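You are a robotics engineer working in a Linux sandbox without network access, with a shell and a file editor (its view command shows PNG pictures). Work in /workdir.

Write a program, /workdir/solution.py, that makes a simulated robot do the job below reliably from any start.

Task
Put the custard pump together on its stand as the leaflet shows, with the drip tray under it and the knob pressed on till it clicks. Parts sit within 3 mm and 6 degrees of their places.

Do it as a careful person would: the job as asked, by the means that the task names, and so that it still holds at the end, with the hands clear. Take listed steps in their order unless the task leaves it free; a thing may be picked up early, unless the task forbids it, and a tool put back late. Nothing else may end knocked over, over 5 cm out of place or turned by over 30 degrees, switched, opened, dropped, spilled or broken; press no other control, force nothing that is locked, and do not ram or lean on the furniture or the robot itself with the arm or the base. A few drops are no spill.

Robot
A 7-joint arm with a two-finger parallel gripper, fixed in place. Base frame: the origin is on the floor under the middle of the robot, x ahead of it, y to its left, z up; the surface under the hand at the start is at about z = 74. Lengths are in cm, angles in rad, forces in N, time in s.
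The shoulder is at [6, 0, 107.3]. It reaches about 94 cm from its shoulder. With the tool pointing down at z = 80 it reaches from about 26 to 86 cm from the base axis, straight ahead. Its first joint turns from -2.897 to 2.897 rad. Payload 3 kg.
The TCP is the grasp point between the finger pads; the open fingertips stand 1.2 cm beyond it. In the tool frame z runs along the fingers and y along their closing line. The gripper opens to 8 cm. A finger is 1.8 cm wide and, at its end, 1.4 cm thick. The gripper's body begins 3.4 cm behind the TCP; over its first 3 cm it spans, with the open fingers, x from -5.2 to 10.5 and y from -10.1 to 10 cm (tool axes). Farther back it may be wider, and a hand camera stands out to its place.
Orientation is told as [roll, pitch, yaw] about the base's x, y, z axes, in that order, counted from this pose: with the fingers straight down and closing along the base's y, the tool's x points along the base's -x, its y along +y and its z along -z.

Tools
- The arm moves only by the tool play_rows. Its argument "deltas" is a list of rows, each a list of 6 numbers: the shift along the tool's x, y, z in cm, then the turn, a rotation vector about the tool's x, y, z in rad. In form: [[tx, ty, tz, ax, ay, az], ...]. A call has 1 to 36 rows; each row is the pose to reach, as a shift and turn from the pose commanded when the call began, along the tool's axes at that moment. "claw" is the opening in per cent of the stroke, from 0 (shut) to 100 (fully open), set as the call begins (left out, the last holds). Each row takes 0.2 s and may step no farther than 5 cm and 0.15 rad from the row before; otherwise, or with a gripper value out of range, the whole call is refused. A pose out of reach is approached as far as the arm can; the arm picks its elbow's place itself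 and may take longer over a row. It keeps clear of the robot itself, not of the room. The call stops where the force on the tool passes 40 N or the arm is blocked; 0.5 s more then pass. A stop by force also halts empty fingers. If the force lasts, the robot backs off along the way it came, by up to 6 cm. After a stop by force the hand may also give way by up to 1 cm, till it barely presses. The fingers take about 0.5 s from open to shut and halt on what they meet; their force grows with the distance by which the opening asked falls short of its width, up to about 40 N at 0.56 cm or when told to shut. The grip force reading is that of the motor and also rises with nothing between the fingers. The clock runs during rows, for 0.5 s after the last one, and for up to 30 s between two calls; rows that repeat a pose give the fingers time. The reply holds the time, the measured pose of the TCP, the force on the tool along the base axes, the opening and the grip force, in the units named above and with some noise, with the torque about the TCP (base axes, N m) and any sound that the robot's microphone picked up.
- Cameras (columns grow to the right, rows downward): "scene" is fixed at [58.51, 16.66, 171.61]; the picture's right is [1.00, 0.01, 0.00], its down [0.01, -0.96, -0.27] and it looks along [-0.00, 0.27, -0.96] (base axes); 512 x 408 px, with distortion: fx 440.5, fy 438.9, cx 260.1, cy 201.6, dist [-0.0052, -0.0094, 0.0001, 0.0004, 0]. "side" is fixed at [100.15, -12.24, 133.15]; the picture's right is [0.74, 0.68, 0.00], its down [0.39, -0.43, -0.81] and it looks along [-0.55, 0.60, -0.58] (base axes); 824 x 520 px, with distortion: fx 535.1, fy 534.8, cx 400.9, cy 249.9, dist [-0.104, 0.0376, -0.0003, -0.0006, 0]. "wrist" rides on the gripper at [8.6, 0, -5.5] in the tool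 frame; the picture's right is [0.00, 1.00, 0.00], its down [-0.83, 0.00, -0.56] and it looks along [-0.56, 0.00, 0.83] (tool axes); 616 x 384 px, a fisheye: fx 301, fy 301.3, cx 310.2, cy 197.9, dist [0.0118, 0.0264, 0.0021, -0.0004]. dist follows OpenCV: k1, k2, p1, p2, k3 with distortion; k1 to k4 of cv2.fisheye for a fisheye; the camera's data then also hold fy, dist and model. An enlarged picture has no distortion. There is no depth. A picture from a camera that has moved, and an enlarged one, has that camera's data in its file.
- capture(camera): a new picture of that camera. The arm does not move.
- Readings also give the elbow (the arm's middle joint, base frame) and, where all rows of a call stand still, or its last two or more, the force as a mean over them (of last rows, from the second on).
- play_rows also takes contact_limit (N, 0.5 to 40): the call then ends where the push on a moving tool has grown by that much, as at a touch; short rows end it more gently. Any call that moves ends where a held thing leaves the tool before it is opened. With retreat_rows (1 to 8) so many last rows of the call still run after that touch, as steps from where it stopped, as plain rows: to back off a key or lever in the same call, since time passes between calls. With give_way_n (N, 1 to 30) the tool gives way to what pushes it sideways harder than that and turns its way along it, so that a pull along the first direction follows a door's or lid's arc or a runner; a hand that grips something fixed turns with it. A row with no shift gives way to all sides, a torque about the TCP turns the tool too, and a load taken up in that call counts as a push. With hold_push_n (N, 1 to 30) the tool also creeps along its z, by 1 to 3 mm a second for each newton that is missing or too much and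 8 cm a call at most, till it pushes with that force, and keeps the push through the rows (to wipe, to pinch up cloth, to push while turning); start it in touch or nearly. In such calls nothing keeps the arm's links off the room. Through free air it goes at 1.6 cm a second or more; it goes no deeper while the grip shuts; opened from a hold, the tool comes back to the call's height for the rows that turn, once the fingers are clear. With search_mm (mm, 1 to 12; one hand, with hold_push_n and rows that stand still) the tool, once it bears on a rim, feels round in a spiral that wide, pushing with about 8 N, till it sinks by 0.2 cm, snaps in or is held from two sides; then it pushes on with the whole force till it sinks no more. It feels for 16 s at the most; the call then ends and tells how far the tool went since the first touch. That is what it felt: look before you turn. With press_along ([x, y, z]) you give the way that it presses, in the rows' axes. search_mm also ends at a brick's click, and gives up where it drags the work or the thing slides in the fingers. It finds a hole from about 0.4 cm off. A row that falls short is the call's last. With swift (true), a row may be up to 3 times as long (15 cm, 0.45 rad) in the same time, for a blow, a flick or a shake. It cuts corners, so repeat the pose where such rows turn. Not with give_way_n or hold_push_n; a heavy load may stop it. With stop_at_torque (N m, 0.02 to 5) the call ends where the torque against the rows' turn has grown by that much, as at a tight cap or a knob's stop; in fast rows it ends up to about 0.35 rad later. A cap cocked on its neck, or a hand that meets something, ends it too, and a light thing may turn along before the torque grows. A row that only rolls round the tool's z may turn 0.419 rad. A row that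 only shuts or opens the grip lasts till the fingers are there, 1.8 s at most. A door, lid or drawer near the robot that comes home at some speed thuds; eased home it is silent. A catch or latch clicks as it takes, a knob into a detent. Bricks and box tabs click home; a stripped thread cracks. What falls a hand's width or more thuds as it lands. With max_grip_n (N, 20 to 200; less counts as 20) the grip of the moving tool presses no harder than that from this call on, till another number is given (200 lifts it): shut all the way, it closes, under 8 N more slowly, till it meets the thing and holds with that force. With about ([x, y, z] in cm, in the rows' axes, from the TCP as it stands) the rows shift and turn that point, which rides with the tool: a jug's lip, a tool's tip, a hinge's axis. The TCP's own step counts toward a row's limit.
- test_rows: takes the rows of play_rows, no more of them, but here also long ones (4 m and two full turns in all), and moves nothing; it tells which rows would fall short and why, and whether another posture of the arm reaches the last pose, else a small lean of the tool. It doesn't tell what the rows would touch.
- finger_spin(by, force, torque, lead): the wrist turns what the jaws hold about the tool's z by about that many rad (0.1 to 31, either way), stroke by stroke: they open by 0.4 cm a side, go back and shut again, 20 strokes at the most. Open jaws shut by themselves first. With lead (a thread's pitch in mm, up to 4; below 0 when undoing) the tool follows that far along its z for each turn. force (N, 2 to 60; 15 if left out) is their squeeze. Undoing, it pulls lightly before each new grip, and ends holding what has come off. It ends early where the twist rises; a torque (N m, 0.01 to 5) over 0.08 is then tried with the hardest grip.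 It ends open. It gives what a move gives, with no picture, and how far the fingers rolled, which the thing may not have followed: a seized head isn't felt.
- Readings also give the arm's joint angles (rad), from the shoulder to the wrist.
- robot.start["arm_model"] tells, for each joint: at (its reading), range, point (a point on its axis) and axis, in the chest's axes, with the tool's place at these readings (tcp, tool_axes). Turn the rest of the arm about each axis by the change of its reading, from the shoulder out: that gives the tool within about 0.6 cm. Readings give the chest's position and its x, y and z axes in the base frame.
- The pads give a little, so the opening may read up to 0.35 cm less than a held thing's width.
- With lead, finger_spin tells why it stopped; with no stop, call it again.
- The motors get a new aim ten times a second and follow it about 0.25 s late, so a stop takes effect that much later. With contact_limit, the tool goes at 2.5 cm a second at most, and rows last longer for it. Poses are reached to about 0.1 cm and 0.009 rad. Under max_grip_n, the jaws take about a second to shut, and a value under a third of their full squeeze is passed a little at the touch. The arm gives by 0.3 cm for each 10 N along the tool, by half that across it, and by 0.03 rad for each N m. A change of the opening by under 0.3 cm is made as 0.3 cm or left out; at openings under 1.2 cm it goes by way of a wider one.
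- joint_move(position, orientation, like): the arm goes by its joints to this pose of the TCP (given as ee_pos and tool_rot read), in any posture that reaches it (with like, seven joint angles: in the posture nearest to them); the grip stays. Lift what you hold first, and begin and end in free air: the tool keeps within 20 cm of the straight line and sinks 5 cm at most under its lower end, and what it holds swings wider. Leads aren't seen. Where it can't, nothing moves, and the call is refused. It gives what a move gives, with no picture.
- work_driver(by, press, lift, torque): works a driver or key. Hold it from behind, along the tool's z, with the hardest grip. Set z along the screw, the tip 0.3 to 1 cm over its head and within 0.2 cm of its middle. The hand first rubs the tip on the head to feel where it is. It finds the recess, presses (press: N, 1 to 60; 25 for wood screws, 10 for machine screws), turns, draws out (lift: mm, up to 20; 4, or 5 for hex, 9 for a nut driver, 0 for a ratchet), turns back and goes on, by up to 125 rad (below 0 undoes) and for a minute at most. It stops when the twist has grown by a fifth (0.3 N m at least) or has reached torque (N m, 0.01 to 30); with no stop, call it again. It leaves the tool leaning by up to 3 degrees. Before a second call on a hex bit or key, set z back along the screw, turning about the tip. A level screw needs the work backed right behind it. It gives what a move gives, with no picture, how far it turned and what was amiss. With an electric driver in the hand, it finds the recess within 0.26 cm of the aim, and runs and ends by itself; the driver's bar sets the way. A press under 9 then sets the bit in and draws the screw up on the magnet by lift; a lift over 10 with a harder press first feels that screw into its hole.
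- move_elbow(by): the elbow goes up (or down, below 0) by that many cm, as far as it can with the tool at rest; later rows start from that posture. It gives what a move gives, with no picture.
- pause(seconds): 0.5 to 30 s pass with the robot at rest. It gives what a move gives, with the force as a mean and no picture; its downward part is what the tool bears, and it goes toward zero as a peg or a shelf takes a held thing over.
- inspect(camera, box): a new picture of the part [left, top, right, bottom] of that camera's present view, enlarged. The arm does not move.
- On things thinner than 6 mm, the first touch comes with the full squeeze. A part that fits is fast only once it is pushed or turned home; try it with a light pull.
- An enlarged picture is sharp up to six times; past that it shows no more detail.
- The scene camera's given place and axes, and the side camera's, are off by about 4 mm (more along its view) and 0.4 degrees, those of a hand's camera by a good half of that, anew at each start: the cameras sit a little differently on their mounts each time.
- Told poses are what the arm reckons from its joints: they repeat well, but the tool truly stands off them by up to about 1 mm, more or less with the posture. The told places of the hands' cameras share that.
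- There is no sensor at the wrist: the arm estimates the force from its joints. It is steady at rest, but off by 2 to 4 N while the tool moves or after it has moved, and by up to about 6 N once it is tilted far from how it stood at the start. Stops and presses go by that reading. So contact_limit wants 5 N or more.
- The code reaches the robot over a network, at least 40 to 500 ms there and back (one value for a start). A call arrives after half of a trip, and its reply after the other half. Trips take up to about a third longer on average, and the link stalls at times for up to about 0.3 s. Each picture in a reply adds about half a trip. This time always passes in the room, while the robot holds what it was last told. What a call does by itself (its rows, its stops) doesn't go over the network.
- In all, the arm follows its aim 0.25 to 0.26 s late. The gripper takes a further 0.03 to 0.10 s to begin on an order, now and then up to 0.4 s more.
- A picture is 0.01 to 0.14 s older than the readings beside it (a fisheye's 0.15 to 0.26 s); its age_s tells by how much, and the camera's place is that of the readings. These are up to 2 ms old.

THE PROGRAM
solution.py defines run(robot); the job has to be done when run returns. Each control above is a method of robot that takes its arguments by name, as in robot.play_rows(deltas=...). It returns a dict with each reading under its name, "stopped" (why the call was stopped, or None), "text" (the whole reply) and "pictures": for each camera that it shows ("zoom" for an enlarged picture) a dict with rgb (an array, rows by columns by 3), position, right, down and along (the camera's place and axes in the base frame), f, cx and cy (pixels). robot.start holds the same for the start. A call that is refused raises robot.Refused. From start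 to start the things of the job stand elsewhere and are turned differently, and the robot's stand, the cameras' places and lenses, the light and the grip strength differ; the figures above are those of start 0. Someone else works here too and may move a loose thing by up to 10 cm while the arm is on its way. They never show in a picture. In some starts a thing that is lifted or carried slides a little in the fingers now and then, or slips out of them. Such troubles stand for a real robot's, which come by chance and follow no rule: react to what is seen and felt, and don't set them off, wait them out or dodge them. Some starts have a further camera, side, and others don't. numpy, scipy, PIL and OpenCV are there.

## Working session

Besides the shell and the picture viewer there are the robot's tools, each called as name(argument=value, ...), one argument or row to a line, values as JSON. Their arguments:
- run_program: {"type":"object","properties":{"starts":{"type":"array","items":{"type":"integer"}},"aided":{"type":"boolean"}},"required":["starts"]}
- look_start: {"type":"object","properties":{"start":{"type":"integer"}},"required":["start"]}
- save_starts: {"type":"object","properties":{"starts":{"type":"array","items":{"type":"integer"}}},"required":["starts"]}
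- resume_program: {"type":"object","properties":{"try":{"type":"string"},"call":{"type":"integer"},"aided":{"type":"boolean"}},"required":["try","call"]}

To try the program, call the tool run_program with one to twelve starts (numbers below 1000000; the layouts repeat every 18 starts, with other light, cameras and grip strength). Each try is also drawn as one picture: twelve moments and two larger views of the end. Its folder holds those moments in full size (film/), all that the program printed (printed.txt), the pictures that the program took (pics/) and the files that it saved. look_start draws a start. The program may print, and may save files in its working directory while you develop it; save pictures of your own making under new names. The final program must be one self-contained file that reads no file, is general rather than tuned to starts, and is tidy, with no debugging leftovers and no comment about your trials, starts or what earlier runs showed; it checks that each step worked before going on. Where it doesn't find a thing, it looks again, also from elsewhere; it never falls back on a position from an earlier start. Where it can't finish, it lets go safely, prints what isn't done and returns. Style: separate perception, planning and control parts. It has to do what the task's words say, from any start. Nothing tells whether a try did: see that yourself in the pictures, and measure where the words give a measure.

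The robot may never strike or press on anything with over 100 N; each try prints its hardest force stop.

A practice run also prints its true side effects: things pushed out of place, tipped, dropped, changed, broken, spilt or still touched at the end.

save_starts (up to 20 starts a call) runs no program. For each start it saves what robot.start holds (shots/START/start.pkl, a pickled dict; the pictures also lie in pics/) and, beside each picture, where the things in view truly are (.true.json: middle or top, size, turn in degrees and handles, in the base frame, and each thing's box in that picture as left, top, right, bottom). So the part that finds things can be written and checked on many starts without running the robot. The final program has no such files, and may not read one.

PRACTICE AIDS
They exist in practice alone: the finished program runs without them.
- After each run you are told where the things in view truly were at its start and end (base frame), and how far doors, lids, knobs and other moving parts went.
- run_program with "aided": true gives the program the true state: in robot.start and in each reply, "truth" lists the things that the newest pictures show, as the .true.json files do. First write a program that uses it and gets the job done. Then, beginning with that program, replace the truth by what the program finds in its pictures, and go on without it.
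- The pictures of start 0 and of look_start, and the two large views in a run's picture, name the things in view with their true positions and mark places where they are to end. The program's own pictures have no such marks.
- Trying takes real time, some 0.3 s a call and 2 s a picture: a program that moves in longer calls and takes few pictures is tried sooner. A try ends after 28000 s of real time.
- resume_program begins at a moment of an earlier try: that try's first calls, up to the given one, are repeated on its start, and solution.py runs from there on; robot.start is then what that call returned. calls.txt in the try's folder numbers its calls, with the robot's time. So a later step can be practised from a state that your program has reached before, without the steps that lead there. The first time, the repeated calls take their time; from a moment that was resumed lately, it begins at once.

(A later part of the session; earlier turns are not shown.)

resume_program(
  try="042_start92",
  call=239,
  aided=true,
)

```text
start 92: the program ran to its end; ended at 499 s after 55 calls; force stops 0; side effects: cp lid is still touched; picture: runs/061_start92/film.png
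truly, at the start (base frame, cm): custard pump stand middle [54.4, 48.7, 77.8], turned -45.0 degrees; drip tray middle [45.1, 35.7, 74.9], turned -153.0 degrees; pump nozzle middle [73.3, 25.2, 76.4], turned 132.0 degrees; seal ring middle [65.1, 19.1, 74.4], turned -163.0 degrees; pump barrel middle [35.3, 45.2, 76.6], turned 0.0 degrees; plunger spring middle [70.4, 41.9, 75.3], turned -24.0 degrees; custard hopper middle [45.1, 60.7, 77.6], turned -41.0 degrees; pump plunger middle [65.2, 34.0, 80.1], turned -22.0 degrees; custard sieve middle [35.4, 68.2, 75.0], turned 44.0 degrees; hopper lid middle [26.4, 53.5, 75.3], turned 171.0 degrees; plunger knob middle [55.6, 21.9, 75.3], turned 154.0 degrees; tartlet middle [70.3, 8.8, 75.5], turned 135.0 degrees; tartlet middle [76.2, 14.7, 75.5], turned -175.0 degrees
truly, at the end (base frame, cm): custard pump stand middle [54.4, 48.7, 77.8], turned -45.0 degrees; drip tray middle [52.0, 46.2, 76.4], turned -45.0 degrees; seal ring middle [53.0, 47.2, 82.0], turned -133.0 degrees; pump barrel middle [53.0, 47.3, 85.0], turned -15.0 degrees; custard hopper middle [53.0, 47.3, 89.8], turned -56.0 degrees; pump plunger middle [53.0, 47.3, 92.0], turned 0.0 degrees; custard sieve middle [53.0, 47.3, 91.9], turned 28.0 degrees; hopper lid middle [26.3, 53.5, 78.8], turned 171.0 degrees; plunger knob middle [55.6, 21.9, 75.3], turned 154.0 degrees; pump parts holder middle [62.6, 35.0, 75.1], turned -22.0 degrees
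<run_path>.Trouble: x
```

```bash
cd /workdir; for d in $(ls -d runs/* | tail -3); do echo $d; grep -a "^Looking\|^Stopping\|^PUT_ASIDE\|^FIT\|HOME\|fallen\|MISSING\|preparation (\|held lid\|Error" $d/log.txt | cut -c1-115 | head -16; done
```

```text
runs/059_start83
   fallen lid 0.37 lead [36.5 43.  74. ] err [-0.16 -0.86 -1.08] tilt 179.3/180 cpu 15
   fallen lid 0.43 lead [36.2 42.6 74.4] err [-0.16 -1.03 -0.72] tilt 179.9/180 cpu 15
   preparation ('lid', array([36.5, 44.6, 79.3]), 72) cpu 6.7
PUT_ASIDE lid (after #56)
   held lid 0.17/0.00 slid [-0.07 -0.08 -0.05] turn [ 0.04  0.02 -0.05] err [ 0.03 -0.09 -0.53] tilt 179.8/174 nom 
   held lid 0.32/0.17 slid [-0.02 -0.38 -0.23] turn [ 0.   -0.36  0.  ] err [-0.39 -0.47  0.08] tilt 71.5/76 nom er
   fallen lid 0.53 lead [36.2 47.9 74.4] err [0.1  0.01 0.36] tilt 0.0/0 cpu 13
FIT lid (after #94)
   held lid 0.34/0.00 slid [-0.13 -0.05  0.28] turn [-0.05  0.18 -0.  ] err [ 0.04 -0.18  0.06] tilt 0.2/0 nom err 
   held lid 0.31/0.34 slid [-0.19  0.02  0.11] turn [-0.    0.12 -0.  ] err [ 0.15 -0.08 -0.  ] tilt 0.4/0 nom err 
   HOME False lid [51.9, 33.8, 94.1] [92.8, 95.4] 0
Looking again: the lid is not home.
   fallen lid 0.35 lead [51.9 33.6 93.2] err [ 0.09 -0.05 -0.02] tilt 0.1/0 cpu 19
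   HOME False lid [51.9, 33.8, 94.1] [92.8, 95.4] 0
   HOME False lid [51.9, 33.8, 94.1] [92.8, 95.4] 0
FIT lid (after #134)
runs/060_start85
   fallen lid 0.34 lead [38.3 32.3 74. ] err [ 0.05 -0.12  0.  ] tilt 0.0/0 cpu 13
   held lid 0.52/0.00 slid [ 0.03 -0.05  0.  ] turn [0.14 0.09 0.02] err [ 0.03 -0.18 -0.02] tilt 0.1/0 nom err [ 0
   fallen lid 0.38 lead [45.1 36.1 73.9] err [ 0.07 -0.16 -0.21] tilt 177.4/180 cpu 13
   preparation ('lid', array([44.8, 35.2, 78.9]), 72) cpu 5.9
PUT_ASIDE lid (after #76)
   held lid 0.27/0.00 slid [-0.   -0.08 -0.11] turn [ 0.22  0.05 -0.01] err [ 0.05 -0.1  -0.24] tilt 177.3/174 nom 
Looking again: there is no clear route for the arm.
   fallen lid 0.41 lead [51.2 46.1 73.9] err [ 0.12 -0.13 -0.24] tilt 177.5/180 cpu 14
   preparation ('lid', array([49.5, 47.5, 78.9]), 72) cpu 6.1
PUT_ASIDE lid (after #115)
   held lid 0.18/0.00 slid [-0.05  0.03 -0.03] turn [ 0.28  0.16 -0.05] err [ 0.26  0.22 -0.28] tilt 177.2/174 nom 
   held lid 0.29/0.18 slid [0.05 0.   0.06] turn [-0.    0.34 -0.  ] err [ 0.23 -0.31 -0.34] tilt 71.5/72 nom err [
   fallen lid 0.40 lead [43.5 46.6 73.9] err [ 0.03 -0.07 -0.26] tilt 178.0/180 cpu 12
   preparation ('lid', array([41.5, 47.5, 78.9]), 72) cpu 5.6
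PUT_ASIDE lid (after #160)
   held lid 0.17/0.00 slid [ 0.05 -0.11 -0.  ] turn [ 0.1  -0.01  0.03] err [ 0.29 -0.48 -0.25] tilt 177.7/178 nom 
runs/061_start92
   fallen lid 0.43 lead [26.4 53.5 74. ] err [-0.1   0.04  0.  ] tilt 0.0/0 cpu 12
   held lid 0.52/0.00 slid [ 0.05 -0.05 -0.02] turn [0.04 0.11 0.  ] err [0.03 0.03 0.03] tilt 0.1/0 nom err [-0.01
```

```bash
cd /workdir; grep -a "mount" runs/059_start83/log.txt | cut -c1-150; grep -a "^Looking\|^Stopping\|^PUT_ASIDE\|^FIT\|HOME\|fallen\|MISSING\|preparation (\|passed its\|TAMP\|heard\|rod \|seated\|^SURVEY" runs/059_start83/log.txt | sed 's/; the commanded pose.*//; s/ q3=[-0-9.]*//; s/stops so far[^|]*//' | cut -c1-150 | sed -n '8,70p'
```

```text
   mount [ 0.03  0.24 -0.21] [0.25 0.3  0.04] place [36.37 41.95 76.58] wobble 0.045
   fallen lid 0.53 lead [36.2 47.9 74.4] err [0.1  0.01 0.36] tilt 0.0/0 cpu 13
FIT lid (after #94)
   rod 0.28 err [-0.03 -0.1   0.35] tilt 0.8/0
   seated lid 0.36 off seat [ 0.09  0.14 -0.35] err [ 0.07 -0.06  0.01] tilt 0.4/0
   HOME False lid [51.9, 33.8, 94.1] [92.8, 95.4] 0
Looking again: the lid is not home.
SURVEY lid (after #116)
   fallen lid 0.35 lead [51.9 33.6 93.2] err [ 0.09 -0.05 -0.02] tilt 0.1/0 cpu 19
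   seated lid 0.39 off seat [ 0.13  0.11 -0.34] err [ 0.1  -0.08  0.02] tilt 0.6/0
   HOME False lid [51.9, 33.8, 94.1] [92.8, 95.4] 0
   seated lid 0.42 off seat [ 0.13  0.13 -0.4 ] err [ 0.11 -0.07 -0.04] tilt 0.3/0
   HOME False lid [51.9, 33.8, 94.1] [92.8, 95.4] 0
FIT lid (after #134)
   rod 0.27 err [-0.04 -0.07  0.35] tilt 1.0/0
   seated lid 0.28 off seat [ 0.03  0.13 -0.3 ] err [-0.06 -0.16  0.06] tilt 0.7/0
   HOME False lid [51.9, 33.9, 94.1] [92.8, 95.4] 0
Looking again: the lid is not home.
SURVEY lid (after #156)
   fallen lid 0.35 lead [51.8 33.6 93.2] err [ 0.08 -0.07 -0.01] tilt 0.1/0 cpu 19
   seated lid 0.28 off seat [ 0.15  0.07 -0.17] err [ 0.03 -0.2   0.19] tilt 1.8/0
   HOME True lid [51.9, 33.9, 94.1] [92.8, 95.4] 0
FIT knob (after #172)
Looking again: the knob is not as it was.
SURVEY knob (after #176)
   fallen knob 0.40 lead [64.6  6.3 74.4] err [0.06 0.04 0.41] tilt 0.0/0 cpu 14
FIT knob (after #190)
   rod 0.31 err [-0.13 -0.09  0.33] tilt 0.2/0
  #209 play_[18] {'contact_limit': 20} t1202 [51.8, 33.77, 99.03] F[-0.3, 0.3, -0.3] w3.64/42 heard: snap | stopped in row 12: CONTACT
   seated knob 0.55 off seat [ 0.17  0.14 -0.38] err [ 0.11  0.01 -0.02] tilt 0.2/0
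   HOME False knob [51.9, 33.8, 97.9] [96.6, 99.3] 0
Looking again: the knob is not home.
SURVEY knob (after #212)
   fallen knob 0.47 lead [51.8 33.7 96.9] err [0.01 0.01 0.03] tilt 0.2/0 cpu 18
   seated knob 0.58 off seat [ 0.05  0.17 -0.38] err [-0.01  0.05 -0.02] tilt 0.3/0
   HOME False knob [51.9, 33.8, 97.9] [96.6, 99.3] 0
   seated knob 0.30 off seat [ 0.05  0.03 -0.47] err [ 0.   -0.08 -0.11] tilt 1.2/0
   HOME False knob [51.9, 33.8, 97.9] [96.6, 99.3] 0
FIT knob (after #227)
   rod 0.05 err [ 0.28  0.12 -5.17] tilt 2.3/0
Looking again: the plunger is not where it was.
  #242 play_[21]  t1275 [40.88, 45.93, 85.99] F[-1.6, -2.0, 2.0] w3.64/43 stopped in row 20: the force on the tool passed its limit at 47 N (the readi
Looking again: the arm stopped on its way (stopped in row 20: the force on the tool passed its limit at 47 N (the readings are from after the stop)
  #243 play_[5]  t1276 [40.82, 45.83, 85.97] F[0.4, -0.8, 1.7] w3.64/43 stopped in row 3: the force on the tool passed its limit at 57 N (the readings
Stopping: the arm stopped on its way (stopped in row 3: the force on the tool passed its limit at 57 N (the readings are from after the stop)
  #244 play_[5]  t1278 [40.86, 45.78, 85.96] F[0.7, -0.9, 2.3] w3.63/43 stopped in row 3: the force on the tool passed its limit at 48 N (the readings
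While withdrawing: the arm stopped on its way (stopped in row 3: the force on the tool passed its limit at 48 N (the readings are from after the stop)
  #245 play_[5]  t1280 [40.92, 45.86, 85.96] F[1.4, -0.7, 3.7] w3.64/42 stopped in row 4: the force on the tool passed its limit at 64 N (the readings
While withdrawing: the arm stopped on its way (stopped in row 4: the force on the tool passed its limit at 64 N (the readings are from after the stop)
  #246 play_[5]  t1281 [40.83, 45.75, 85.95] F[-0.7, -1.7, 5.5] w3.63/43 stopped in row 3: the force on the tool passed its limit at 49 N (the reading
While withdrawing: the arm stopped on its way (stopped in row 3: the force on the tool passed its limit at 49 N (the readings are from after the stop)
```

```bash
cd /workdir && ls && wc -l src/*.py && cat build.sh && cat src/p_job.py
```

```text
L
S
bench_plan.py
build.sh
debug_tail.py
devlib.py
exp_chord.py
exp_drop.py
exp_flip.py
exp_flip2.py
exp_flip3.py
exp_flip4.py
exp_plunger.py
exp_resume86.py
exp_ring.py
exp_ring2.py
explib.py
final_042.py
leaflets.pkl
margins.py
measure.py
mkexp.sh
mont.py
mount0.npy
pics
ringexp.py
ringpicks.py
runs
shots
solution.py
src
src_before_flip
src_before_tidy
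start0
sub.py
test_cal.py
test_fallen.py
test_find.py
test_held.py
test_neigh.py
test_plan.py
tp2.py
tp3.py
tp4.py
tp_ring.py
tp_tray.py
truthlib.py
truthpose.py
why.py
   102 src/a_head.py
   226 src/b_shapes.py
   202 src/c_parts.py
   101 src/c_robot.py
   143 src/d_view.py
   118 src/e_fit.py
   143 src/f_find.py
   142 src/g_table.py
   234 src/h_eyes.py
   263 src/i_scout.py
   479 src/k_plan.py
   128 src/m_arm.py
   254 src/p_job.py
  2535 total
#!/bin/bash
cd /workdir
cat src/*.py > solution.py
if [ "$1" != final ]; then cat truthpose.py debug_tail.py >> solution.py; fi
python3 -c "import ast;ast.parse(open('solution.py').read())" && wc -l solution.py


# ======================================================================================
# Control: the job, step by step
# ======================================================================================

class Job:
    """Fits one part after another; after any trouble it frees the hand and looks again."""

    PATIENCE = 12
    TAMPING = {RING: 2.7, KNOB: 0.0}
    PROBES = 0.15 * np.array([(0, 0), (1, 0), (-1, 0), (0, 1), (0, -1)])

    def __init__(self, robot):
        self.troubles = (Trouble, robot.Refused, np.linalg.LinAlgError, cv2.error)
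        self.arm = Arm(robot)
        self.scout = Scout(robot, self.arm)
        self.table = self.scout.table
        self.handled = None
        self.moves, self.setbacks = Counter(), Counter()

    def pick(self, kind, onward):
        """Takes a part in the way that suits what follows."""
        arm, table, self.handled = self.arm, self.table, kind
        choice = grasp(table, kind, onward)
        tools = planned(choice, f"the {kind.name} cannot be reached")
        hold, before = choice.load.hold, table.places[kind]
        arm.set_opening(hold.opening)
        arm.travel(table, tools[0])
        self.scout.look_at(kind)
        self.scout.check_neighbours(kind)
        place, on_pump = table.places[kind], table.on_pump(kind)
        turning = kind is TRAY or not is_upright(place)
        above, grip = (place @ inverse(before) if turning else pose((place - before)[:3, 3])) @ tools[[0, -1]]
        arm.move([blend(above, grip, 0.36)], 1.5)
        reached = arm.feel(shifted(grip, arm.lag())) < 0.25
        if reached:
            arm.grip(hold.squeeze_to)
        if not reached or abs(arm.width - hold.width) > 0.3:
            if reached:
                arm.set_opening(max(hold.opening, arm.width + 0.4))
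            arm.move([above], 1.5)
            raise Trouble(f"the fingers did not {'close on' if reached else 'get down to'} the {kind.name}")
        missed = inverse(arm.tool) @ grip
        missed = pose(missed[:3, 3] * [1, 0, 1], turn(turn_vector(missed) * [0, 1, 0]))
        end = max(ends(kind, table.places.pop(kind)), key=lambda end: end[:, 2] @ (grip @ choice.load.place)[:, 2])
        arm.load = Load(kind, hold, missed @ inverse(grip) @ end, () if on_pump or lean(place) > 0.01 else (place,))
        self.scout.examined.discard(kind)
        self.scout.check_load()
        arm.move(way_out(table, arm.load, arm.aim, on_pump), 0.8)
        self.scout.check_neighbours(kind)

    def let_go(self, place):
        """Opens the fingers round a part that should now be at a place."""
        load, self.arm.load = self.arm.load, None
        self.table.places[load.kind] = place
        self.arm.set_opening(max(load.hold.opening, self.arm.width + 0.4))

    def put_down(self, tools):
        arm = self.arm
        arm.travel(self.table, tools[0])
        arm.feel(shifted(tools[-1], (0.03 - SHORT) * UP), 0.3)
        self.let_go(arm.tool @ arm.load.place)
        arm.move(tools[:1], 1.0)
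        arm.rise(LOOK_HEIGHT - HOVER)

    def put_aside(self, kind, spot):
        arm, table, message = self.arm, self.table, f"the {kind.name} cannot be put down as it is held"
        self.pick(kind, lambda rest, load: way_down(rest, load, spot))
        arm.travel(table, within_reach([shifted(planned(way_down(table, arm.load, spot), message)[0], HOVER * UP)])[0])
        self.scout.check_load()
        self.scout.check_neighbours(kind)
        self.put_down(planned(way_down(table, arm.load, spot), message))
        if lean(spot) < 0.01:
            table.places[kind] = spot
            self.scout.look_at(kind)
        else:
            self.scout.survey(kind)

    def sight(self, kind):
        """Brings the held part near its seat, measures both and gives the way in."""
        arm, table = self.arm, self.table
        message = f"the {kind.name} cannot be put in as it is held"
        hover = planned(way_in(table, arm.load), message)[0]
        if kind is TRAY:
            points = carry(table.places[STAND], skeleton(STAND.shape)[::8])
        else:
            points = np.array([carry(place, [2.0, 0, 0]) for place in spun(pose(table.mouth(kind)), 12)])
        arm.travel(table, sighting_pose(table, arm.load, arm.opening, hover, self.scout.eyes.hand_lens, points))
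        self.scout.check_load()
        self.scout.measure_base(kind)
        self.scout.check_neighbours(table.base_of(kind))
        return planned(way_in(table, arm.load), message)

    def slide_in(self, way):
        """Slides the tray between the rails; False if it had to be taken back."""
        arm = self.arm
        arm.travel(self.table, way[0])
        arm.move([shifted(way[1], 0.5 * UP)], 1.0)
        trim, across = arm.lag(), self.table.places[STAND][:3, 0]
        for count, (before, tool) in enumerate(zip(way, way[1:]), 1):
            lowering = before[2, 3] > tool[2, 3] + 0.5
            for aside in (0, 0.25, -0.25, 0.5, -0.5) if lowering else (0,):
                if aside:
                    arm.move([shifted(tool, trim + aside * across + UP)], 0.8)
                if arm.feel(shifted(tool, trim + aside * across), 0.35) < (0.2 if lowering else 0.35):
                    trim = trim + aside * across
                    break
            else:
                arm.move(way[:count][::-1], 1.0)
                return False
        return True

    def lower_in(self, kind, way):
        """Lowers a round part over or into its base; False if it had to be taken back."""
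        arm, seat = self.arm, kind.seat
        aside = (self.table.mouth(kind) - self.table.seat(kind)[:3, 3]) * [1, 1, 0]
        over = shifted(way[-1], aside + (seat.travel - seat.drop) * UP)
        arm.travel(self.table, shifted(over, HOVER * UP))
        arm.move([shifted(over, 0.6 * UP)], 1.0)
        trim, depth = arm.lag(), 0.45 if kind is RING else 0.7
        for count, probe in enumerate(self.PROBES @ over[:3, :2].T * [1, 1, 0]):
            if count:
                arm.move([shifted(arm.aim, 0.4 * UP), shifted(over, trim + probe + 0.3 * UP)], 0.4)
            if arm.feel(shifted(over, trim + probe - depth * UP), 0.2) < 0.3:
                if kind is KNOB:
                    arm.press_until_click()
                elif kind is RING:
                    arm.stop_pressing()
                if kind in (RING, KNOB) or arm.feel(shifted(way[-1], trim + probe), 0.3) < 0.3:
                    return True
                break
        arm.rise(over[2, 3] + HOVER - arm.aim[2, 3], 0.8)
        return False

    def tamp(self, kind):
        """Pushes a part the rest of its way with the fingertips."""
        arm, opening = self.arm, self.TAMPING[kind]
        tools = planned(way_onto(self.table, kind, opening), f"the {kind.name} cannot be pushed home")
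        arm.set_opening(opening)
        arm.travel(self.table, tools[0])
        arm.feel(tools[-1], 0.3)
        if kind is KNOB:
            arm.press_until_click()
        arm.move(tools[:1], 1.5)
        arm.set_opening(kind.hold.opening)

    def settle(self, kind):
        """Counts a part as fitted if it is seen to be home, or can be pushed there."""
        home = self.scout.seated(kind)
        stuck = kind is RING and not home and kind in self.table.places
        if stuck or (kind is KNOB and home and not self.arm.clicked):
            self.tamp(kind)
            home = self.scout.seated(kind)
        if home and (kind is not KNOB or self.arm.clicked):
            self.table.fitted.append(kind)
            self.arm.clicked = False
        return kind in self.table.fitted

    def fit(self, kind):
        self.pick(kind, way_in)
        for _ in range(3):
            way = self.sight(kind)
            if self.slide_in(way) if kind is TRAY else self.lower_in(kind, way):
                self.let_go(self.table.seat(kind))
                self.arm.rise(LOOK_HEIGHT + kind.seat.travel * (kind.seat.onto == "plunger") / 2)
                if not self.settle(kind):
                    raise Trouble(f"the {kind.name} is not home")
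                return
        raise Trouble(f"the {kind.name} met something on its way in")

    def already_home(self, kind):
        """Looks whether a part that is on the pump, or nowhere to be seen, sits in its seat.

        A missing part may also have gone with its base.
        """
        if kind in self.table.places and not self.table.on_pump(kind):
            return False
        table = self.table.doubting(kind)
        for tool in viewing_poses(table, kind, table.seat(kind)[:3, 3], self.arm.opening, self.scout.eyes.hand_lens):
            self.arm.travel(table, tool)
            if self.settle(kind):
                return True
        if kind not in self.table.places:
            self.handled = self.table.base_of(kind)
            self.scout.measure_base(kind)
        return False

    def advance(self):
        """Takes the next step."""
        kind = self.table.next_part()
        if not self.scout.calibrated:
            self.scout.calibrate()
            return
        self.handled = kind
        if self.already_home(kind):
            return
        bearable = AWKWARD + 2 * self.moves[kind]
        if kind not in self.table.places:
            self.scout.survey(kind)
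            if kind not in self.table.places:
                raise Impasse(f"the {kind.name} is nowhere to be seen")
        elif self.moves[kind] < self.PATIENCE and (move := preparation(self.table, kind, bearable)):
            self.moves[kind] += 1
            self.put_aside(*move)
        else:
            self.fit(kind)

    def free_hand(self):
        """Puts down what the hand still holds, or notes where it was lost, and rises."""
        arm, table = self.arm, self.table
        if arm.holding():
            self.put_down(planned(way_to_rest(table, arm.load, arm.tool), "there is no room to put a part down"))
        elif arm.load is not None:
            self.let_go(upright(*(arm.tool @ arm.load.place)[:2, 3], table.level))
            arm.rise(5)

    def assemble(self):
        self.scout.find_stand()
        unsure = True
        while len(self.table.fitted) < len(STEPS):
            try:
                if unsure:
                    self.free_hand()
                    self.scout.survey(self.handled)
                    unsure = False
                self.advance()
            except self.troubles as trouble:
                self.setbacks[self.table.next_part()] += getattr(trouble, "weight", 2)
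                if self.setbacks[self.table.next_part()] > self.PATIENCE:
                    raise Impasse(trouble) from trouble
                print(f"Looking again: {trouble}.")
                unsure = True

    def withdraw(self):
        """Leaves the hand empty and clear of everything."""
        for _ in range(3):
            try:
                self.free_hand()
                self.arm.rise(6)
                return
            except self.troubles as trouble:
                print(f"While withdrawing: {trouble}.")


def run(robot):
    job = Job(robot)
    try:
        job.assemble()
    except (Impasse, *job.troubles) as reason:
        print(f"Stopping: {reason}.")
    job.withdraw()
    left = [kind.name for kind in STEPS if kind not in job.table.fitted]
    print(f"Not done: fitting the {', '.join(left)}." if left else "The pump is assembled and the knob has clicked.")
```

```bash
cd /workdir && cat src/i_scout.py
```

```text
# ======================================================================================
# Perception: keeping the record of the table true
# ======================================================================================

class Search:
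    """Leads to a missing part as (likeness, point), the points looked at so far and the best fit there."""

    def __init__(self, hints):
        self.hints, self.leads, self.tried, self.best = hints, list(hints), [], Match(None, 0.0)

    def add(self, leads):
        """Takes up the best of some leads; they count for less the farther they are from where the part was."""
        def weighed(likeness, point):
            away = min((np.linalg.norm(point - hint) for _, hint in self.hints), default=0.0)
            return likeness / (1 + (away / 18) ** 2), point

        self.leads += sorted((weighed(*lead) for lead in leads), key=lambda lead: -lead[0])[:3]

    def next_point(self):
        fresh = [lead for lead in self.leads if all(np.linalg.norm(lead[1] - point) > 2.0 for point in self.tried)]
        if not fresh:
            return None
        self.tried.append(max(fresh, key=lambda lead: lead[0])[1])
        return self.tried[-1]


class Scout:
    """Takes the arm where the cameras can see, and writes what they show into the table's record."""

    def __init__(self, robot, arm):
        self.arm, self.eyes = arm, Eyes(robot, arm)
        self.table = Table(TABLE_LEVEL, {}, [], [])
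        self.examined, self.missed, self.regrips = set(), {}, Counter()
        self.calibrated = False

    def solids(self, without):
        """What may hide a thing from the hand camera."""
        load = self.arm.load
        held = [] if load is None or load.kind is without else [(load.kind.shape, self.arm.tool @ load.place)]
        return self.table.solids([without]) + held

    def find_stand(self):
        """Finds the stand and the leaflet behind it, if need be after turning the arm aside."""
        azimuth, radius, height, *rest = to_polar(self.arm.aim)
        for aside in (0, -0.5, 0.5):
            if aside:
                self.arm.swing([from_polar([azimuth + aside, min(radius, 38), max(height, TABLE_LEVEL + 32), *rest])])
            for camera in self.eyes.fixed:
                lens = self.eyes.lens(camera)
                middle = lens.eye + lens.camera[:3, 2] * (TABLE_LEVEL - lens.eye[2]) / lens.camera[2, 2]
                place = self.eyes.find(camera, self.eyes.overview(camera, middle, 55, []), STAND)
                if place is not None:
                    leaflet = self.eyes.overview(camera, place[:3, 3], 48, []).find_leaflet(place[:3, 3])
                    self.table.places[STAND] = place
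                    self.table.others.append((LEAFLET, leaflet.place))
                    return
        raise Impasse("the stand is not to be seen")

    def viewpoints(self):
        """Brings the arm to one place after another, and names the cameras to look with from each."""
        for tool in parking_poses(self.table, self.eyes.lens("scene").eye):
            self.arm.travel(self.table, tool)
            yield self.eyes.fixed
        for tool in lookouts(self.table):
            self.arm.travel(self.table, tool)
            yield ["wrist"]

    def survey(self, doubtful=None):
        """Finds the loose parts. A doubtful one, or one that stands nowhere, is looked at closely."""
        table = self.table
        self.examined.discard(doubtful)
        found = {kind for kind in table.places if kind is STAND or kind in table.fitted
                 or kind in self.examined or kind in STEPS and kind is not doubtful and table.on_pump(kind)}
        searches = {kind: Search(table.hints(kind)) for kind in STEPS if kind not in found}
        for count, cameras in enumerate(self.viewpoints()):
            if self.arm.opening < STROKE:
                self.arm.set_opening(STROKE)
            if count == 0:
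                self.follow_stand()
            for camera in cameras:
                if any(kind not in found for kind in STEPS):
                    self.look_over(camera, found, searches, doubtful)
            for kind, search in searches.items():
                if kind not in found and (count or kind is doubtful) and self.follow_leads(kind, search):
                    self.note_examined(kind, search, found)
            if all(kind in found for kind in STEPS):
                break
        for kind, search in searches.items():
            if kind not in found and search.best.score > 0.75 * clear_score(kind):
                self.note_examined(kind, search, found)
            elif kind not in found and kind is not table.next_part() and kind in table.places and table.on_pump(kind):
                raise Impasse(f"the {kind.name} was on the pump and cannot be made out")
        table.places = {kind: place for kind, place in table.places.items() if kind in found}
        table.note_ground()

    def note_examined(self, kind, search, found):
        self.table.places[kind] = search.best.place
        self.examined.add(kind)
        found.add(kind)

    def follow_stand(self):
        """Notes where the stand is now, if it has been moved."""
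        before = self.table.places[STAND]
        place = self.eyes.find("scene", self.eyes.overview("scene", before[:3, 3], 30, []), STAND, before)
        if place is not None and gap(place, before)[1] < np.pi / 2:
            self.table.move_stand(place)

    def look_over(self, camera, found, searches, doubtful):
        """Adds what stands in one camera's picture to the things found, and leads to the searches."""
        table = self.table
        solids = [(kind.shape, place) for kind, place in table.places.items() if kind in found and kind is not RING]
        overview = self.eyes.overview(camera, table.centre(), 46, solids + table.others)
        for kind in FINDING_ORDER:
            if kind is HOLDER and len(table.others) == 1:
                self.note_tartlets(overview)
            if kind in found:
                continue
            pocketed = kind is PLUNGER and HOLDER in found
            place = self.eyes.find_in_holder(camera, table.places[HOLDER]) if pocketed else None
            if place is not None:
                table.places[HOLDER] = place @ pose(-POCKET)
            else:
                place = self.eyes.find(camera, overview, kind, table.places.get(kind))
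            if place is not None and kind is doubtful:
                searches[kind].leads.append((1.0, place[:3, 3]))
            elif place is not None:
                table.places[kind] = place
                found.add(kind)
                if kind is not RING:
                    overview.cover(kind.shape, place)
        earlier = self.eyes.lens(camera) if camera in self.eyes.fixed else None
        for kind, search in searches.items():
            if kind not in found:
                search.add([lead for lead in overview.strays(kind, Built(*solids), earlier) if table.may_hold(lead[1])])

    def note_tartlets(self, overview):
        for match in overview.find(TARTLET, 6):
            if match.score > TARTLET.look.least:
                self.table.others += [(TARTLET.shape, match.place), (UNDER_TARTLET, match.place)]
                overview.cover(TARTLET.shape, match.place)

    def follow_leads(self, kind, search):
        """Examines the two best leads; True once a fit leaves no doubt, or little while other leads came to nothing."""
        for _ in range(2):
            if (point := search.next_point()) is not None:
                search.best = best_of([search.best, self.examine(kind, point)])
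            if search.best.score > clear_score(kind) * max(1.05 - 0.08 * len(search.tried), 0.75):
                return True
        return False

    def examine(self, kind, point):
        """Looks from two sides for a part that may rest in any way near a point."""
        table, views = self.table.doubting(kind), []
        reach = np.linalg.norm(skeleton(kind.shape) - kind.rest.anchor * UP, axis=1).max() + 3
        for tool in viewing_poses(table, kind, point, self.arm.opening, self.eyes.hand_lens):
            self.arm.travel(table, tool)
            views.append(self.eyes.zoom("wrist", [point + UP], reach, table.solids()))
        return measure_fallen(views, kind, point, table.level) if views else Match(None, 0.0)

    def calibrate(self):
        """Finds the hand camera's mount from views of a big round part from several sides."""
        table = self.table
        plans = {kind: calibration_poses(table, kind) for kind in (LID, SIEVE) if kind in table.places}
        if not plans:
            raise Trouble("neither the lid nor the sieve is to be seen")
        kind = min(plans, key=lambda kind: sum(min(choice.cost, 20) for choice in plans[kind]))
        views, places = [], [table.places[kind]]
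        for choice in plans[kind]:
            if choice.tools is not None:
                self.arm.travel(table, choice.tools[0])
                views.append(self.eyes.close("wrist", kind.shape, places[-1], 1.8, self.solids(kind)))
                match = locate(views[-1], kind.shape, places[-1:], 1.8, np.array([1, 1, 0.3, 0, 0, 0]))
                if match.score < 0.2:
                    raise Trouble(f"the {kind.name} is not where it was")
                places.append(match.place)
        self.eyes.mounts["wrist"], place, disagreement = calibrate(views, kind.shape, places[1:], table.level)
        if disagreement > 0.25:
            self.eyes.mounts["wrist"] = np.eye(4)
            raise Trouble(f"the views of the {kind.name} do not agree")
        shift = (place - table.places[kind])[:3, 3]
        self.eyes.realign("scene", shift)
        table.shift(shift)
        self.calibrated = True

    def fit_resting(self, kind, span):
        place = self.table.places[kind]
        view = self.eyes.close("wrist", kind.shape, place, span + 0.4, self.solids(kind))
        return measure_resting(view, kind, place, span)

    def look_at(self, kind):
        """Measures a loose part from where the hand is."""
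        match = self.fit_resting(kind, 1.2)
        if match.score < clear_score(kind) * (0.5 if kind in self.examined else 1):
            raise Trouble(f"the {kind.name} is not as it was")
        self.table.places[kind] = match.place

    def check_neighbours(self, measured):
        """Makes sure that nothing has been moved round a thing just measured. No place is doubted twice."""
        view = self.eyes.whole("wrist")
        for kind, place in self.table.without(measured).places.items():
            if kind in self.table.fitted or (kind in self.missed and same_place(kind, place, self.missed[kind])):
                continue
            view.screens = Built(*self.solids(kind), *finger_screens(self.arm.width, self.arm.tool))
            if is_gone(view, kind, place):
                self.missed[kind] = place
                self.examined.discard(kind)
                raise Trouble(f"the {kind.name} is not where it was")

    def measure_base(self, kind):
        """Measures what a part goes on. If that is not in its place, it no longer counts as fitted."""
        table, base = self.table, self.table.base_of(kind)
        if base is PLUNGER:
            view = self.eyes.zoom("wrist", [table.mouth(kind), table.mouth(kind) - 4 * UP], 2.0, self.solids(base))
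            match = measure_rod(view, table.places[base])
        else:
            match = self.fit_resting(base, 1.2 if base is STAND else 0.6)
        if match.score < 0.15:
            if base in table.fitted:
                del table.fitted[table.fitted.index(base):]
            raise Trouble(f"the {base.name} is not where it was")
        if base is STAND:
            table.move_stand(match.place)
        else:
            table.places[base] = match.place

    def check_load(self):
        """Makes sure that the part is in the hand, and notes where if it has slid.

        Only the fingers' opening tells of the black knob in the hand's shadow, and of a lid that hangs by its skirt.
        """
        load, tool = self.arm.load, self.arm.tool
        view = self.eyes.close("wrist", load.kind.shape, tool @ load.place, 1.5)
        load.lost = load.hold.squeeze_to > 0 and not ring_is_near(view, tool @ load.place)
        if not self.arm.holding():
            raise Trouble(f"the {load.kind.name} has slipped out of the fingers")
        match = measure_held(view, load, tool)
        seen = Match(inverse(tool) @ match.place, match.score)
        least = (0.12 if load.seen is None else 0.45 * load.seen.score) / (1 + self.regrips[load.kind])
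        only_felt = load.kind is KNOB or (load.kind is LID and load.hold.point != LID.hold.point)
        if seen.score < least and not only_felt:
            self.regrips[load.kind] += 1
            raise Trouble(f"the {load.kind.name} is not in the fingers as it should be")
        if load.seen is None:
            load.seen = seen
        elif np.any(np.greater(gap(load.seen.place, seen.place), (0.15, 0.025))):
            load.place, load.seen = seen.place @ inverse(load.seen.place) @ load.place, seen

    def seated(self, kind):
        """Looks whether a part is home, and if so notes it there."""
        table, seat = self.table, self.table.seat(kind)
        if kind is SPRING:
            barrel = table.places[BARREL]
            home = spring_is_in(self.eyes.close("wrist", BARREL.shape, barrel, 1.0), barrel)
        else:
            match = measure_seated(self.eyes.close("wrist", kind.shape, seat, 1.5, self.solids(kind)), kind, seat)
            home = (match.score > (0.2 if kind in (SIEVE, LID) else 0.28) and gap(match.place, seat)[0] < 0.3
                    and lean(match.place) < (0.16 if kind is PLUNGER else 0.06))
            seat = match.place if kind is PLUNGER else seat
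        if home:
            table.places[kind] = seat
        return home
```

```bash
cd /workdir && cat src/m_arm.py src/a_head.py && grep -n "def measure_seated" -A22 src/h_eyes.py && cat src/g_table.py
```

```text
# ======================================================================================
# Control: the arm and its gripper
# ======================================================================================

class Arm:
    """Moves the tool through poses given in the base frame."""

    ROW_TURN = 0.1
    ROWS = 28

    def __init__(self, robot):
        self.robot, self.opening, self.load, self.clicked = robot, STROKE, None, False
        self._note(robot.start)
        self.aim = self.tool

    def _note(self, reply):
        self.reply, self.width = reply, reply["gripper_width"]
        self.tool = pose(reply["ee_pos"], Rotation.from_euler("xyz", reply["tool_rot"]).as_matrix() @ DOWNWARD)
        self.clicked |= any(line.startswith("heard") and ("snap" in line or "click" in line)
                            for line in reply["text"].splitlines())

    def _halt(self):
        reason = self.reply["stopped"] or "out of reach"
        return Trouble(f"the arm stopped on its way ({reason})", weight=6 if "force" in reason else 2)

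    def lag(self):
        """By how much the tool stands beside its aim; added to the next aim, it makes up for that."""
        return (self.aim - self.tool)[:3, 3] * [1, 1, 0]

    def holding(self):
        load = self.load
        return load is not None and not load.lost and self.width > max(0.5 * load.hold.width, 0.12) - 0.05

    def play(self, tools, **options):
        """Plays one row for each pose; tells whether the last was reached without a stop."""
        rows = [np.r_[step[:3, 3], turn_vector(step)].tolist() for step in inverse(self.aim) @ np.array(tools)]
        self._note(self.robot.play_rows(deltas=rows, **options))
        distance, angle = gap(tools[-1], self.tool)
        ended = self.reply["stopped"] or "out of reach" in self.reply["text"]
        self.aim = self.tool if ended else tools[-1]
        if self.load is not None and "left the tool" in (self.reply["stopped"] or ""):
            self.load.lost = True
            raise Trouble(f"the {self.load.kind.name} has slipped out of the fingers")
        return not ended and distance < 1.0 and angle < 0.06

    def follow(self, tools, stride=3.5, **options):
        """Goes through the poses at `stride` a row, easing in and out; False if something stopped it."""
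        tools = [self.aim, *tools]
        sizes = [max(distance / stride, angle / self.ROW_TURN, 1e-6) for distance, angle in map(gap, tools, tools[1:])]
        marks = np.r_[0, np.cumsum(sizes)]
        ends = np.linspace(0, marks[-1], int(marks[-1] / self.ROWS) + 2)
        for begin, end in zip(ends, ends[1:]):
            count = int(end - begin) + (3 if stride > 1 else 1)
            speeds = np.minimum(np.minimum(np.arange(1, count + 1), np.arange(count, 0, -1)), 3 if stride > 1 else 1)
            spots = np.interp(begin + (end - begin) * np.cumsum(speeds) / speeds.sum(), marks, np.arange(len(marks)))
            indices = np.minimum(np.int32(spots), len(tools) - 2)
            rows = [blend(tools[index], tools[index + 1], spot - index) for index, spot in zip(indices, spots)]
            if not self.play(rows + rows[-1:], **options):
                return False
        return True

    def move(self, tools, stride=3.5):
        if not self.follow(tools, stride):
            raise self._halt()

    def feel(self, goal, stride=0.45, limit=7):
        """Moves slowly toward a pose until it is there or held up; tells by how much it fell short."""
        way, short = unit((goal - self.aim)[:3, 3]), np.inf
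        while True:
            unstopped = self.follow([goal], stride, contact_limit=limit)
            before, short = short, (goal - self.tool)[:3, 3] @ way
            if unstopped or short < 0.12 or before - short < 0.12:
                return short

    def press_until_click(self):
        """Presses down, harder each time, until a click has been heard."""
        for force in (20, 30, 36):
            if not self.clicked:
                self.follow([shifted(self.aim, -2.4 * UP)], 0.15, contact_limit=force)

    def stop_pressing(self):
        self.rise(max(self.tool[2, 3] - self.aim[2, 3], 0) + 0.04, 0.3)

    def rise(self, height, stride=1.5):
        self.move(within_reach([shifted(self.aim, height * UP)], min(0.8, Posture(self.aim[None]).spare[0])), stride)

    def set_opening(self, opening):
        self.opening = min(opening, STROKE)
        self.play([self.aim], claw=100 * self.opening / STROKE)

    def grip(self, opening):
        """Shuts the fingers; a soft part, which is not squeezed fully, gets time to spring back."""
        self.play([self.aim] * (6 if opening else 1), claw=100 * opening / STROKE)
        self.opening = self.width

    def swing(self, tools):
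        """Goes along the poses by the joints, in short moves that each end with the elbow on top."""
        joints = Posture(np.array([self.aim, *tools])).joints
        bent = np.r_[0, np.cumsum(np.abs(np.diff(joints[:, 1:6], axis=0)).max(axis=1))]
        stops = np.searchsorted(bent, np.linspace(0, bent[-1], int(bent[-1] / 0.45) + 2)[1:-1])
        drifted = [0] if abs(self.reply["joint angles"][2]) > 0.45 else []
        done = 0
        for index in [*drifted, *stops, len(tools)]:
            goal = tools[index - 1] if index else self.aim
            try:
                self._note(self.robot.joint_move(
                    position=goal[:3, 3].tolist(), like=joints[index].tolist(),
                    orientation=Rotation.from_matrix(goal[:3, :3] @ DOWNWARD).as_euler("xyz").tolist()))
                self.aim = self.tool
            except self.robot.Refused:
                self.move([*tools[done:index], goal])
            if self.reply["stopped"]:
                raise self._halt()
            done = index

    def travel(self, table, goal):
        """Goes to a pose by a clear route; with a load, smoothly all the way."""
        up, across, down = route(table, self.aim, goal, self.opening, self.load)
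        if self.load is not None or len(across) < 5:
            self.move([*up, *across, *down])
            return
        if len(up) > 1:
            self.move(up)
        self.swing(across)
        if len(down) > 1:
            self.move(down)
"""Assembles the custard pump on its stand. Lengths are in cm, angles in rad, forces in N."""

import itertools
from collections import Counter
from dataclasses import dataclass, replace
from functools import cache

import cv2
import numpy as np
from scipy.optimize import least_squares
from scipy.spatial.transform import Rotation

UP = np.array([0.0, 0.0, 1.0])
DOWNWARD = np.diag([-1.0, 1.0, -1.0])


class Trouble(Exception):
    """A step did not work out; the message says what was seen or felt, the weight how much patience it uses up."""

    def __init__(self, message, weight=1):
        super().__init__(message)
        self.weight = weight


class Impasse(Exception):
    """The job cannot be finished."""


# ======================================================================================
# Poses (4 x 4 matrices)
# ======================================================================================

def pose(position=(0, 0, 0), rotation=None):
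    matrix = np.eye(4)
    matrix[:3, 3] = position
    if rotation is not None:
        matrix[:3, :3] = rotation
    return matrix


def turn(rotation_vector):
    return cv2.Rodrigues(np.array(rotation_vector, float))[0]


def turn_vector(rotation):
    return Rotation.from_matrix(rotation[:3, :3]).as_rotvec()


def upright(x, y, z, yaw=0.0):
    return pose((x, y, z), turn(UP * yaw))


def inverse(matrix):
    return pose(-matrix[:3, :3].T @ matrix[:3, 3], matrix[:3, :3].T)


def carry(matrix, points):
    return np.asarray(points, float) @ matrix[:3, :3].T + matrix[:3, 3]


def shifted(matrix, shift):
    return pose(matrix[:3, 3] + shift, matrix[:3, :3])


def blend(first, last, share):
    spin = turn_vector(first[:3, :3].T @ last[:3, :3])
    return pose(first[:3, 3] + share * (last[:3, 3] - first[:3, 3]),
                first[:3, :3] @ turn(share * spin))


def gap(first, last):
    """Distance and angle between two poses."""
    return (np.linalg.norm(last[:3, 3] - first[:3, 3]),
            np.linalg.norm(turn_vector(first[:3, :3].T @ last[:3, :3])))


def unit(vectors):
    vectors = np.asarray(vectors, float)
    return vectors / np.maximum(np.linalg.norm(vectors, axis=-1, keepdims=True), 1e-9)


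def dot(first, second):
    return np.sum(first * second, axis=-1, keepdims=True)


def wrap(angle):
    return (angle + np.pi) % (2 * np.pi) - np.pi


def heading(vector):
    return np.arctan2(vector[1], vector[0])


def lean(matrix):
    """Angle between a pose's z axis and the vertical."""
    return np.arccos(np.clip(matrix[2, 2], -1, 1))


def turn_onto(source, target):
    """The smallest rotation that takes one direction to another."""
    axis = np.cross(source, target)
    return turn(unit(axis) * np.arctan2(np.linalg.norm(axis), np.dot(source, target)))
193:def measure_seated(view, kind, seat):
194-    """Fits a part that is at its seat or has stuck on the way there."""
195-    if kind is TRAY:
196-        on_rails = [nudged(seat, seat, np.array([0, 0, 0.3, 0, roll, 0])) for roll in (-0.075, 0.075)]
197-        found, step = scan([view], kind.shape, [seat, *on_rails], seat[:3, :2].T, 0.8, keep=6)
198-        slack = np.array([0.2, 0.2, 0.05, 0.02, 0.01, 0.03])
199-    else:
200-        leaning = 0.1 if kind is PLUNGER else 0.0
201-        places = np.array([nudged(seat, seat, np.array([0, 0, rise, x, y, 0]))
202-                           for x, y in itertools.product(np.arange(-leaning, leaning + 0.01, 0.02), repeat=2)
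203-                           for rise in np.arange(-1.0, kind.seat.travel + 0.5, 0.08)])
204-        scores = Tracing(view, kind.shape, seat).agreement(seat, places, 3.0)
205-        found, step = [Match(places[scores.argmax()], 0.0), Match(seat, 0.0)], 4.0
206-        slack = np.array([0.08, 0.08, 0.3, 0.04, 0.04, 0])
207-    return best_of(polish([view], kind.shape, match.place, slack, pose(match.place[:3, 3]), 2 + 1.5 * step)
208-                   for match in found)
209-
210-
211-def measure_rod(view, place):
212-    """Fits the plunger, which may lean about its foot."""
213-    foot = pose(place[:3, 3])
214-    guesses = np.array([foot @ pose(rotation=turn([x, y, 0]))
215-                        for x, y in itertools.product(np.arange(-0.12, 0.13, 0.01), repeat=2)])


# ======================================================================================
# What is known of the table
# ======================================================================================

@dataclass
class Load:
    """A part in the hand, with its pose in the tool's axes and how the hand camera last saw it there.

    `vacated` holds the spot that it was taken from, if it can be put back there.
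    """

    kind: Kind
    hold: Hold
    place: np.ndarray
    vacated: tuple = ()
    seen: Match = None
    lost: bool = False

    def shape(self):
        """The part's shape; a soft one is squashed between the pads."""
        if not self.hold.squeeze_to:
            return self.kind.shape
        squash = np.diag([1, self.hold.squeeze_to / 2 / self.kind.shape.radius, 1, 1])
        spin = pose(rotation=self.place[:3, :3])
        return Built((self.kind.shape, spin.T @ squash @ spin))

    def balls(self):
        points = carry(self.place, skeleton(self.kind.shape))
        return np.c_[points, np.full(len(points), 0.05)]


@dataclass
class Table:
    """The table's height, each thing's place, the parts fitted so far and what else stands there.

    `ground` is the outline round all that has stood there, and so lies within the table's top.
    `maybe` holds solids that need not be there, but that the arm keeps clear of.
    """

    level: float
    places: dict
    fitted: list
    others: list
    ground: np.ndarray = None
    maybe: tuple = ()

    def solids(self, without=()):
        return [(kind.shape, place) for kind, place in self.places.items() if kind not in without] + self.others

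    def obstacles(self):
        return [*self.solids(), *self.maybe]

    def centre(self):
        return self.places[STAND][:3, 3]

    def loose(self):
        return [kind for kind in STEPS if kind in self.places and kind not in self.fitted]

    def next_part(self):
        return STEPS[len(self.fitted)]

    def on_pump(self, kind):
        offset = (self.places[kind] - self.seat(kind))[:3, 3]
        return np.hypot(*offset[:2]) < (8 if kind is TRAY else 3) and offset[2] > -1

    def underneath(self, kind):
        """The point that a part rests on, below its anchor."""
        place = self.places[kind]
        height = place[2, 3] if is_upright(place) else lowest(kind.shape, place)
        return np.r_[carry(place, kind.rest.anchor * UP)[:2], max(height, self.level)]

    def base_of(self, kind):
        """The kind that a part is put on or in."""
        return next(other for other in (STAND, *STEPS) if other.name == kind.seat.onto)

    def seat(self, kind):
        """The part's place in the finished pump: on its base and, within their play, toward the stand's hole."""
        stand, base = self.places[STAND], self.base_of(kind)
        if kind is TRAY:
            return stand @ pose((HOLE[0], HOLE[1], kind.seat.height))
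        hole = carry(stand, HOLE)[:2]
        middle = self.places[base][:2, 3] if base in self.fitted else hole
        return upright(*(middle + np.clip(hole - middle, -0.05, 0.05)), stand[2, 3] + kind.seat.height)

    def mouth(self, kind):
        """The point at which a part meets the one that it goes on."""
        base = self.base_of(kind)
        place = self.places[base] @ pose(HOLE * [1, 1, 0] * (base is STAND))
        height = self.seat(kind)[2, 3] + kind.seat.travel
        return carry(place, UP * (height - place[2, 3]) / place[2, 2])

    def hints(self, kind):
        """Leads to a missing part, as (likeness, point): where it last was, and the pump if that was near."""
        if kind not in self.places:
            return []
        point, seat = self.underneath(kind), self.seat(kind)[:3, 3]
        rises = (0, kind.seat.travel) if np.hypot(*(point - seat)[:2]) < 7 else ()
        return [(0.3 + self.on_pump(kind), point)] + [(0.5, seat + rise * UP) for rise in rises]

    def at_step(self, kind):
        """The table as it will be when this part's turn has come."""
        earlier = list(STEPS[:STEPS.index(kind)])
        seats = {part: self.seat(part) for part in earlier if part not in self.fitted}
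        return replace(self, places=self.places | seats, fitted=earlier)

    def with_place(self, kind, place):
        return replace(self, places=self.places | {kind: place})

    def without(self, kind):
        return replace(self, places={other: place for other, place in self.places.items() if other is not kind})

    def doubting(self, kind):
        """The table on which a part may or may not be at its place, and the next one anywhere on its way in."""
        due = self.next_part()
        maybe = [(due.shape, shifted(self.seat(due), rise * UP)) for rise in (0, due.seat.travel + 1)]
        if kind in self.places:
            maybe.append((kind.shape, self.places[kind]))
        return replace(self.without(kind), maybe=maybe)

    def note_ground(self):
        corners = np.vstack([carry(place, skeleton(shape)) for shape, place in self.solids()])
        feet = np.float32(corners[corners[:, 2] < self.level + 2.6, :2])
        self.ground = cv2.convexHull(feet if self.ground is None else np.vstack([feet, self.ground]))[:, 0]

    def may_hold(self, point):
        """Whether a part could have rolled to a point: near the other things, and not behind the leaflet."""
        across, behind, _ = carry(inverse(self.others[0][1]), point)
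        near = self.ground is None or cv2.pointPolygonTest(self.ground, point[:2].tolist(), True) > -14
        return near and (behind < 2 or abs(across) > LEAFLET_SIZE[0] / 2)

    def shift(self, shift):
        self.level += shift[2]
        self.places = {kind: shifted(place, shift) for kind, place in self.places.items()}
        self.others = [(shape, shifted(place, shift)) for shape, place in self.others]

    def move_stand(self, place):
        """The parts on the stand go along with it."""
        motion = place @ inverse(self.places[STAND])
        for kind in (STAND, *self.fitted, *filter(self.on_pump, self.loose())):
            self.places[kind] = motion @ self.places[kind]
```

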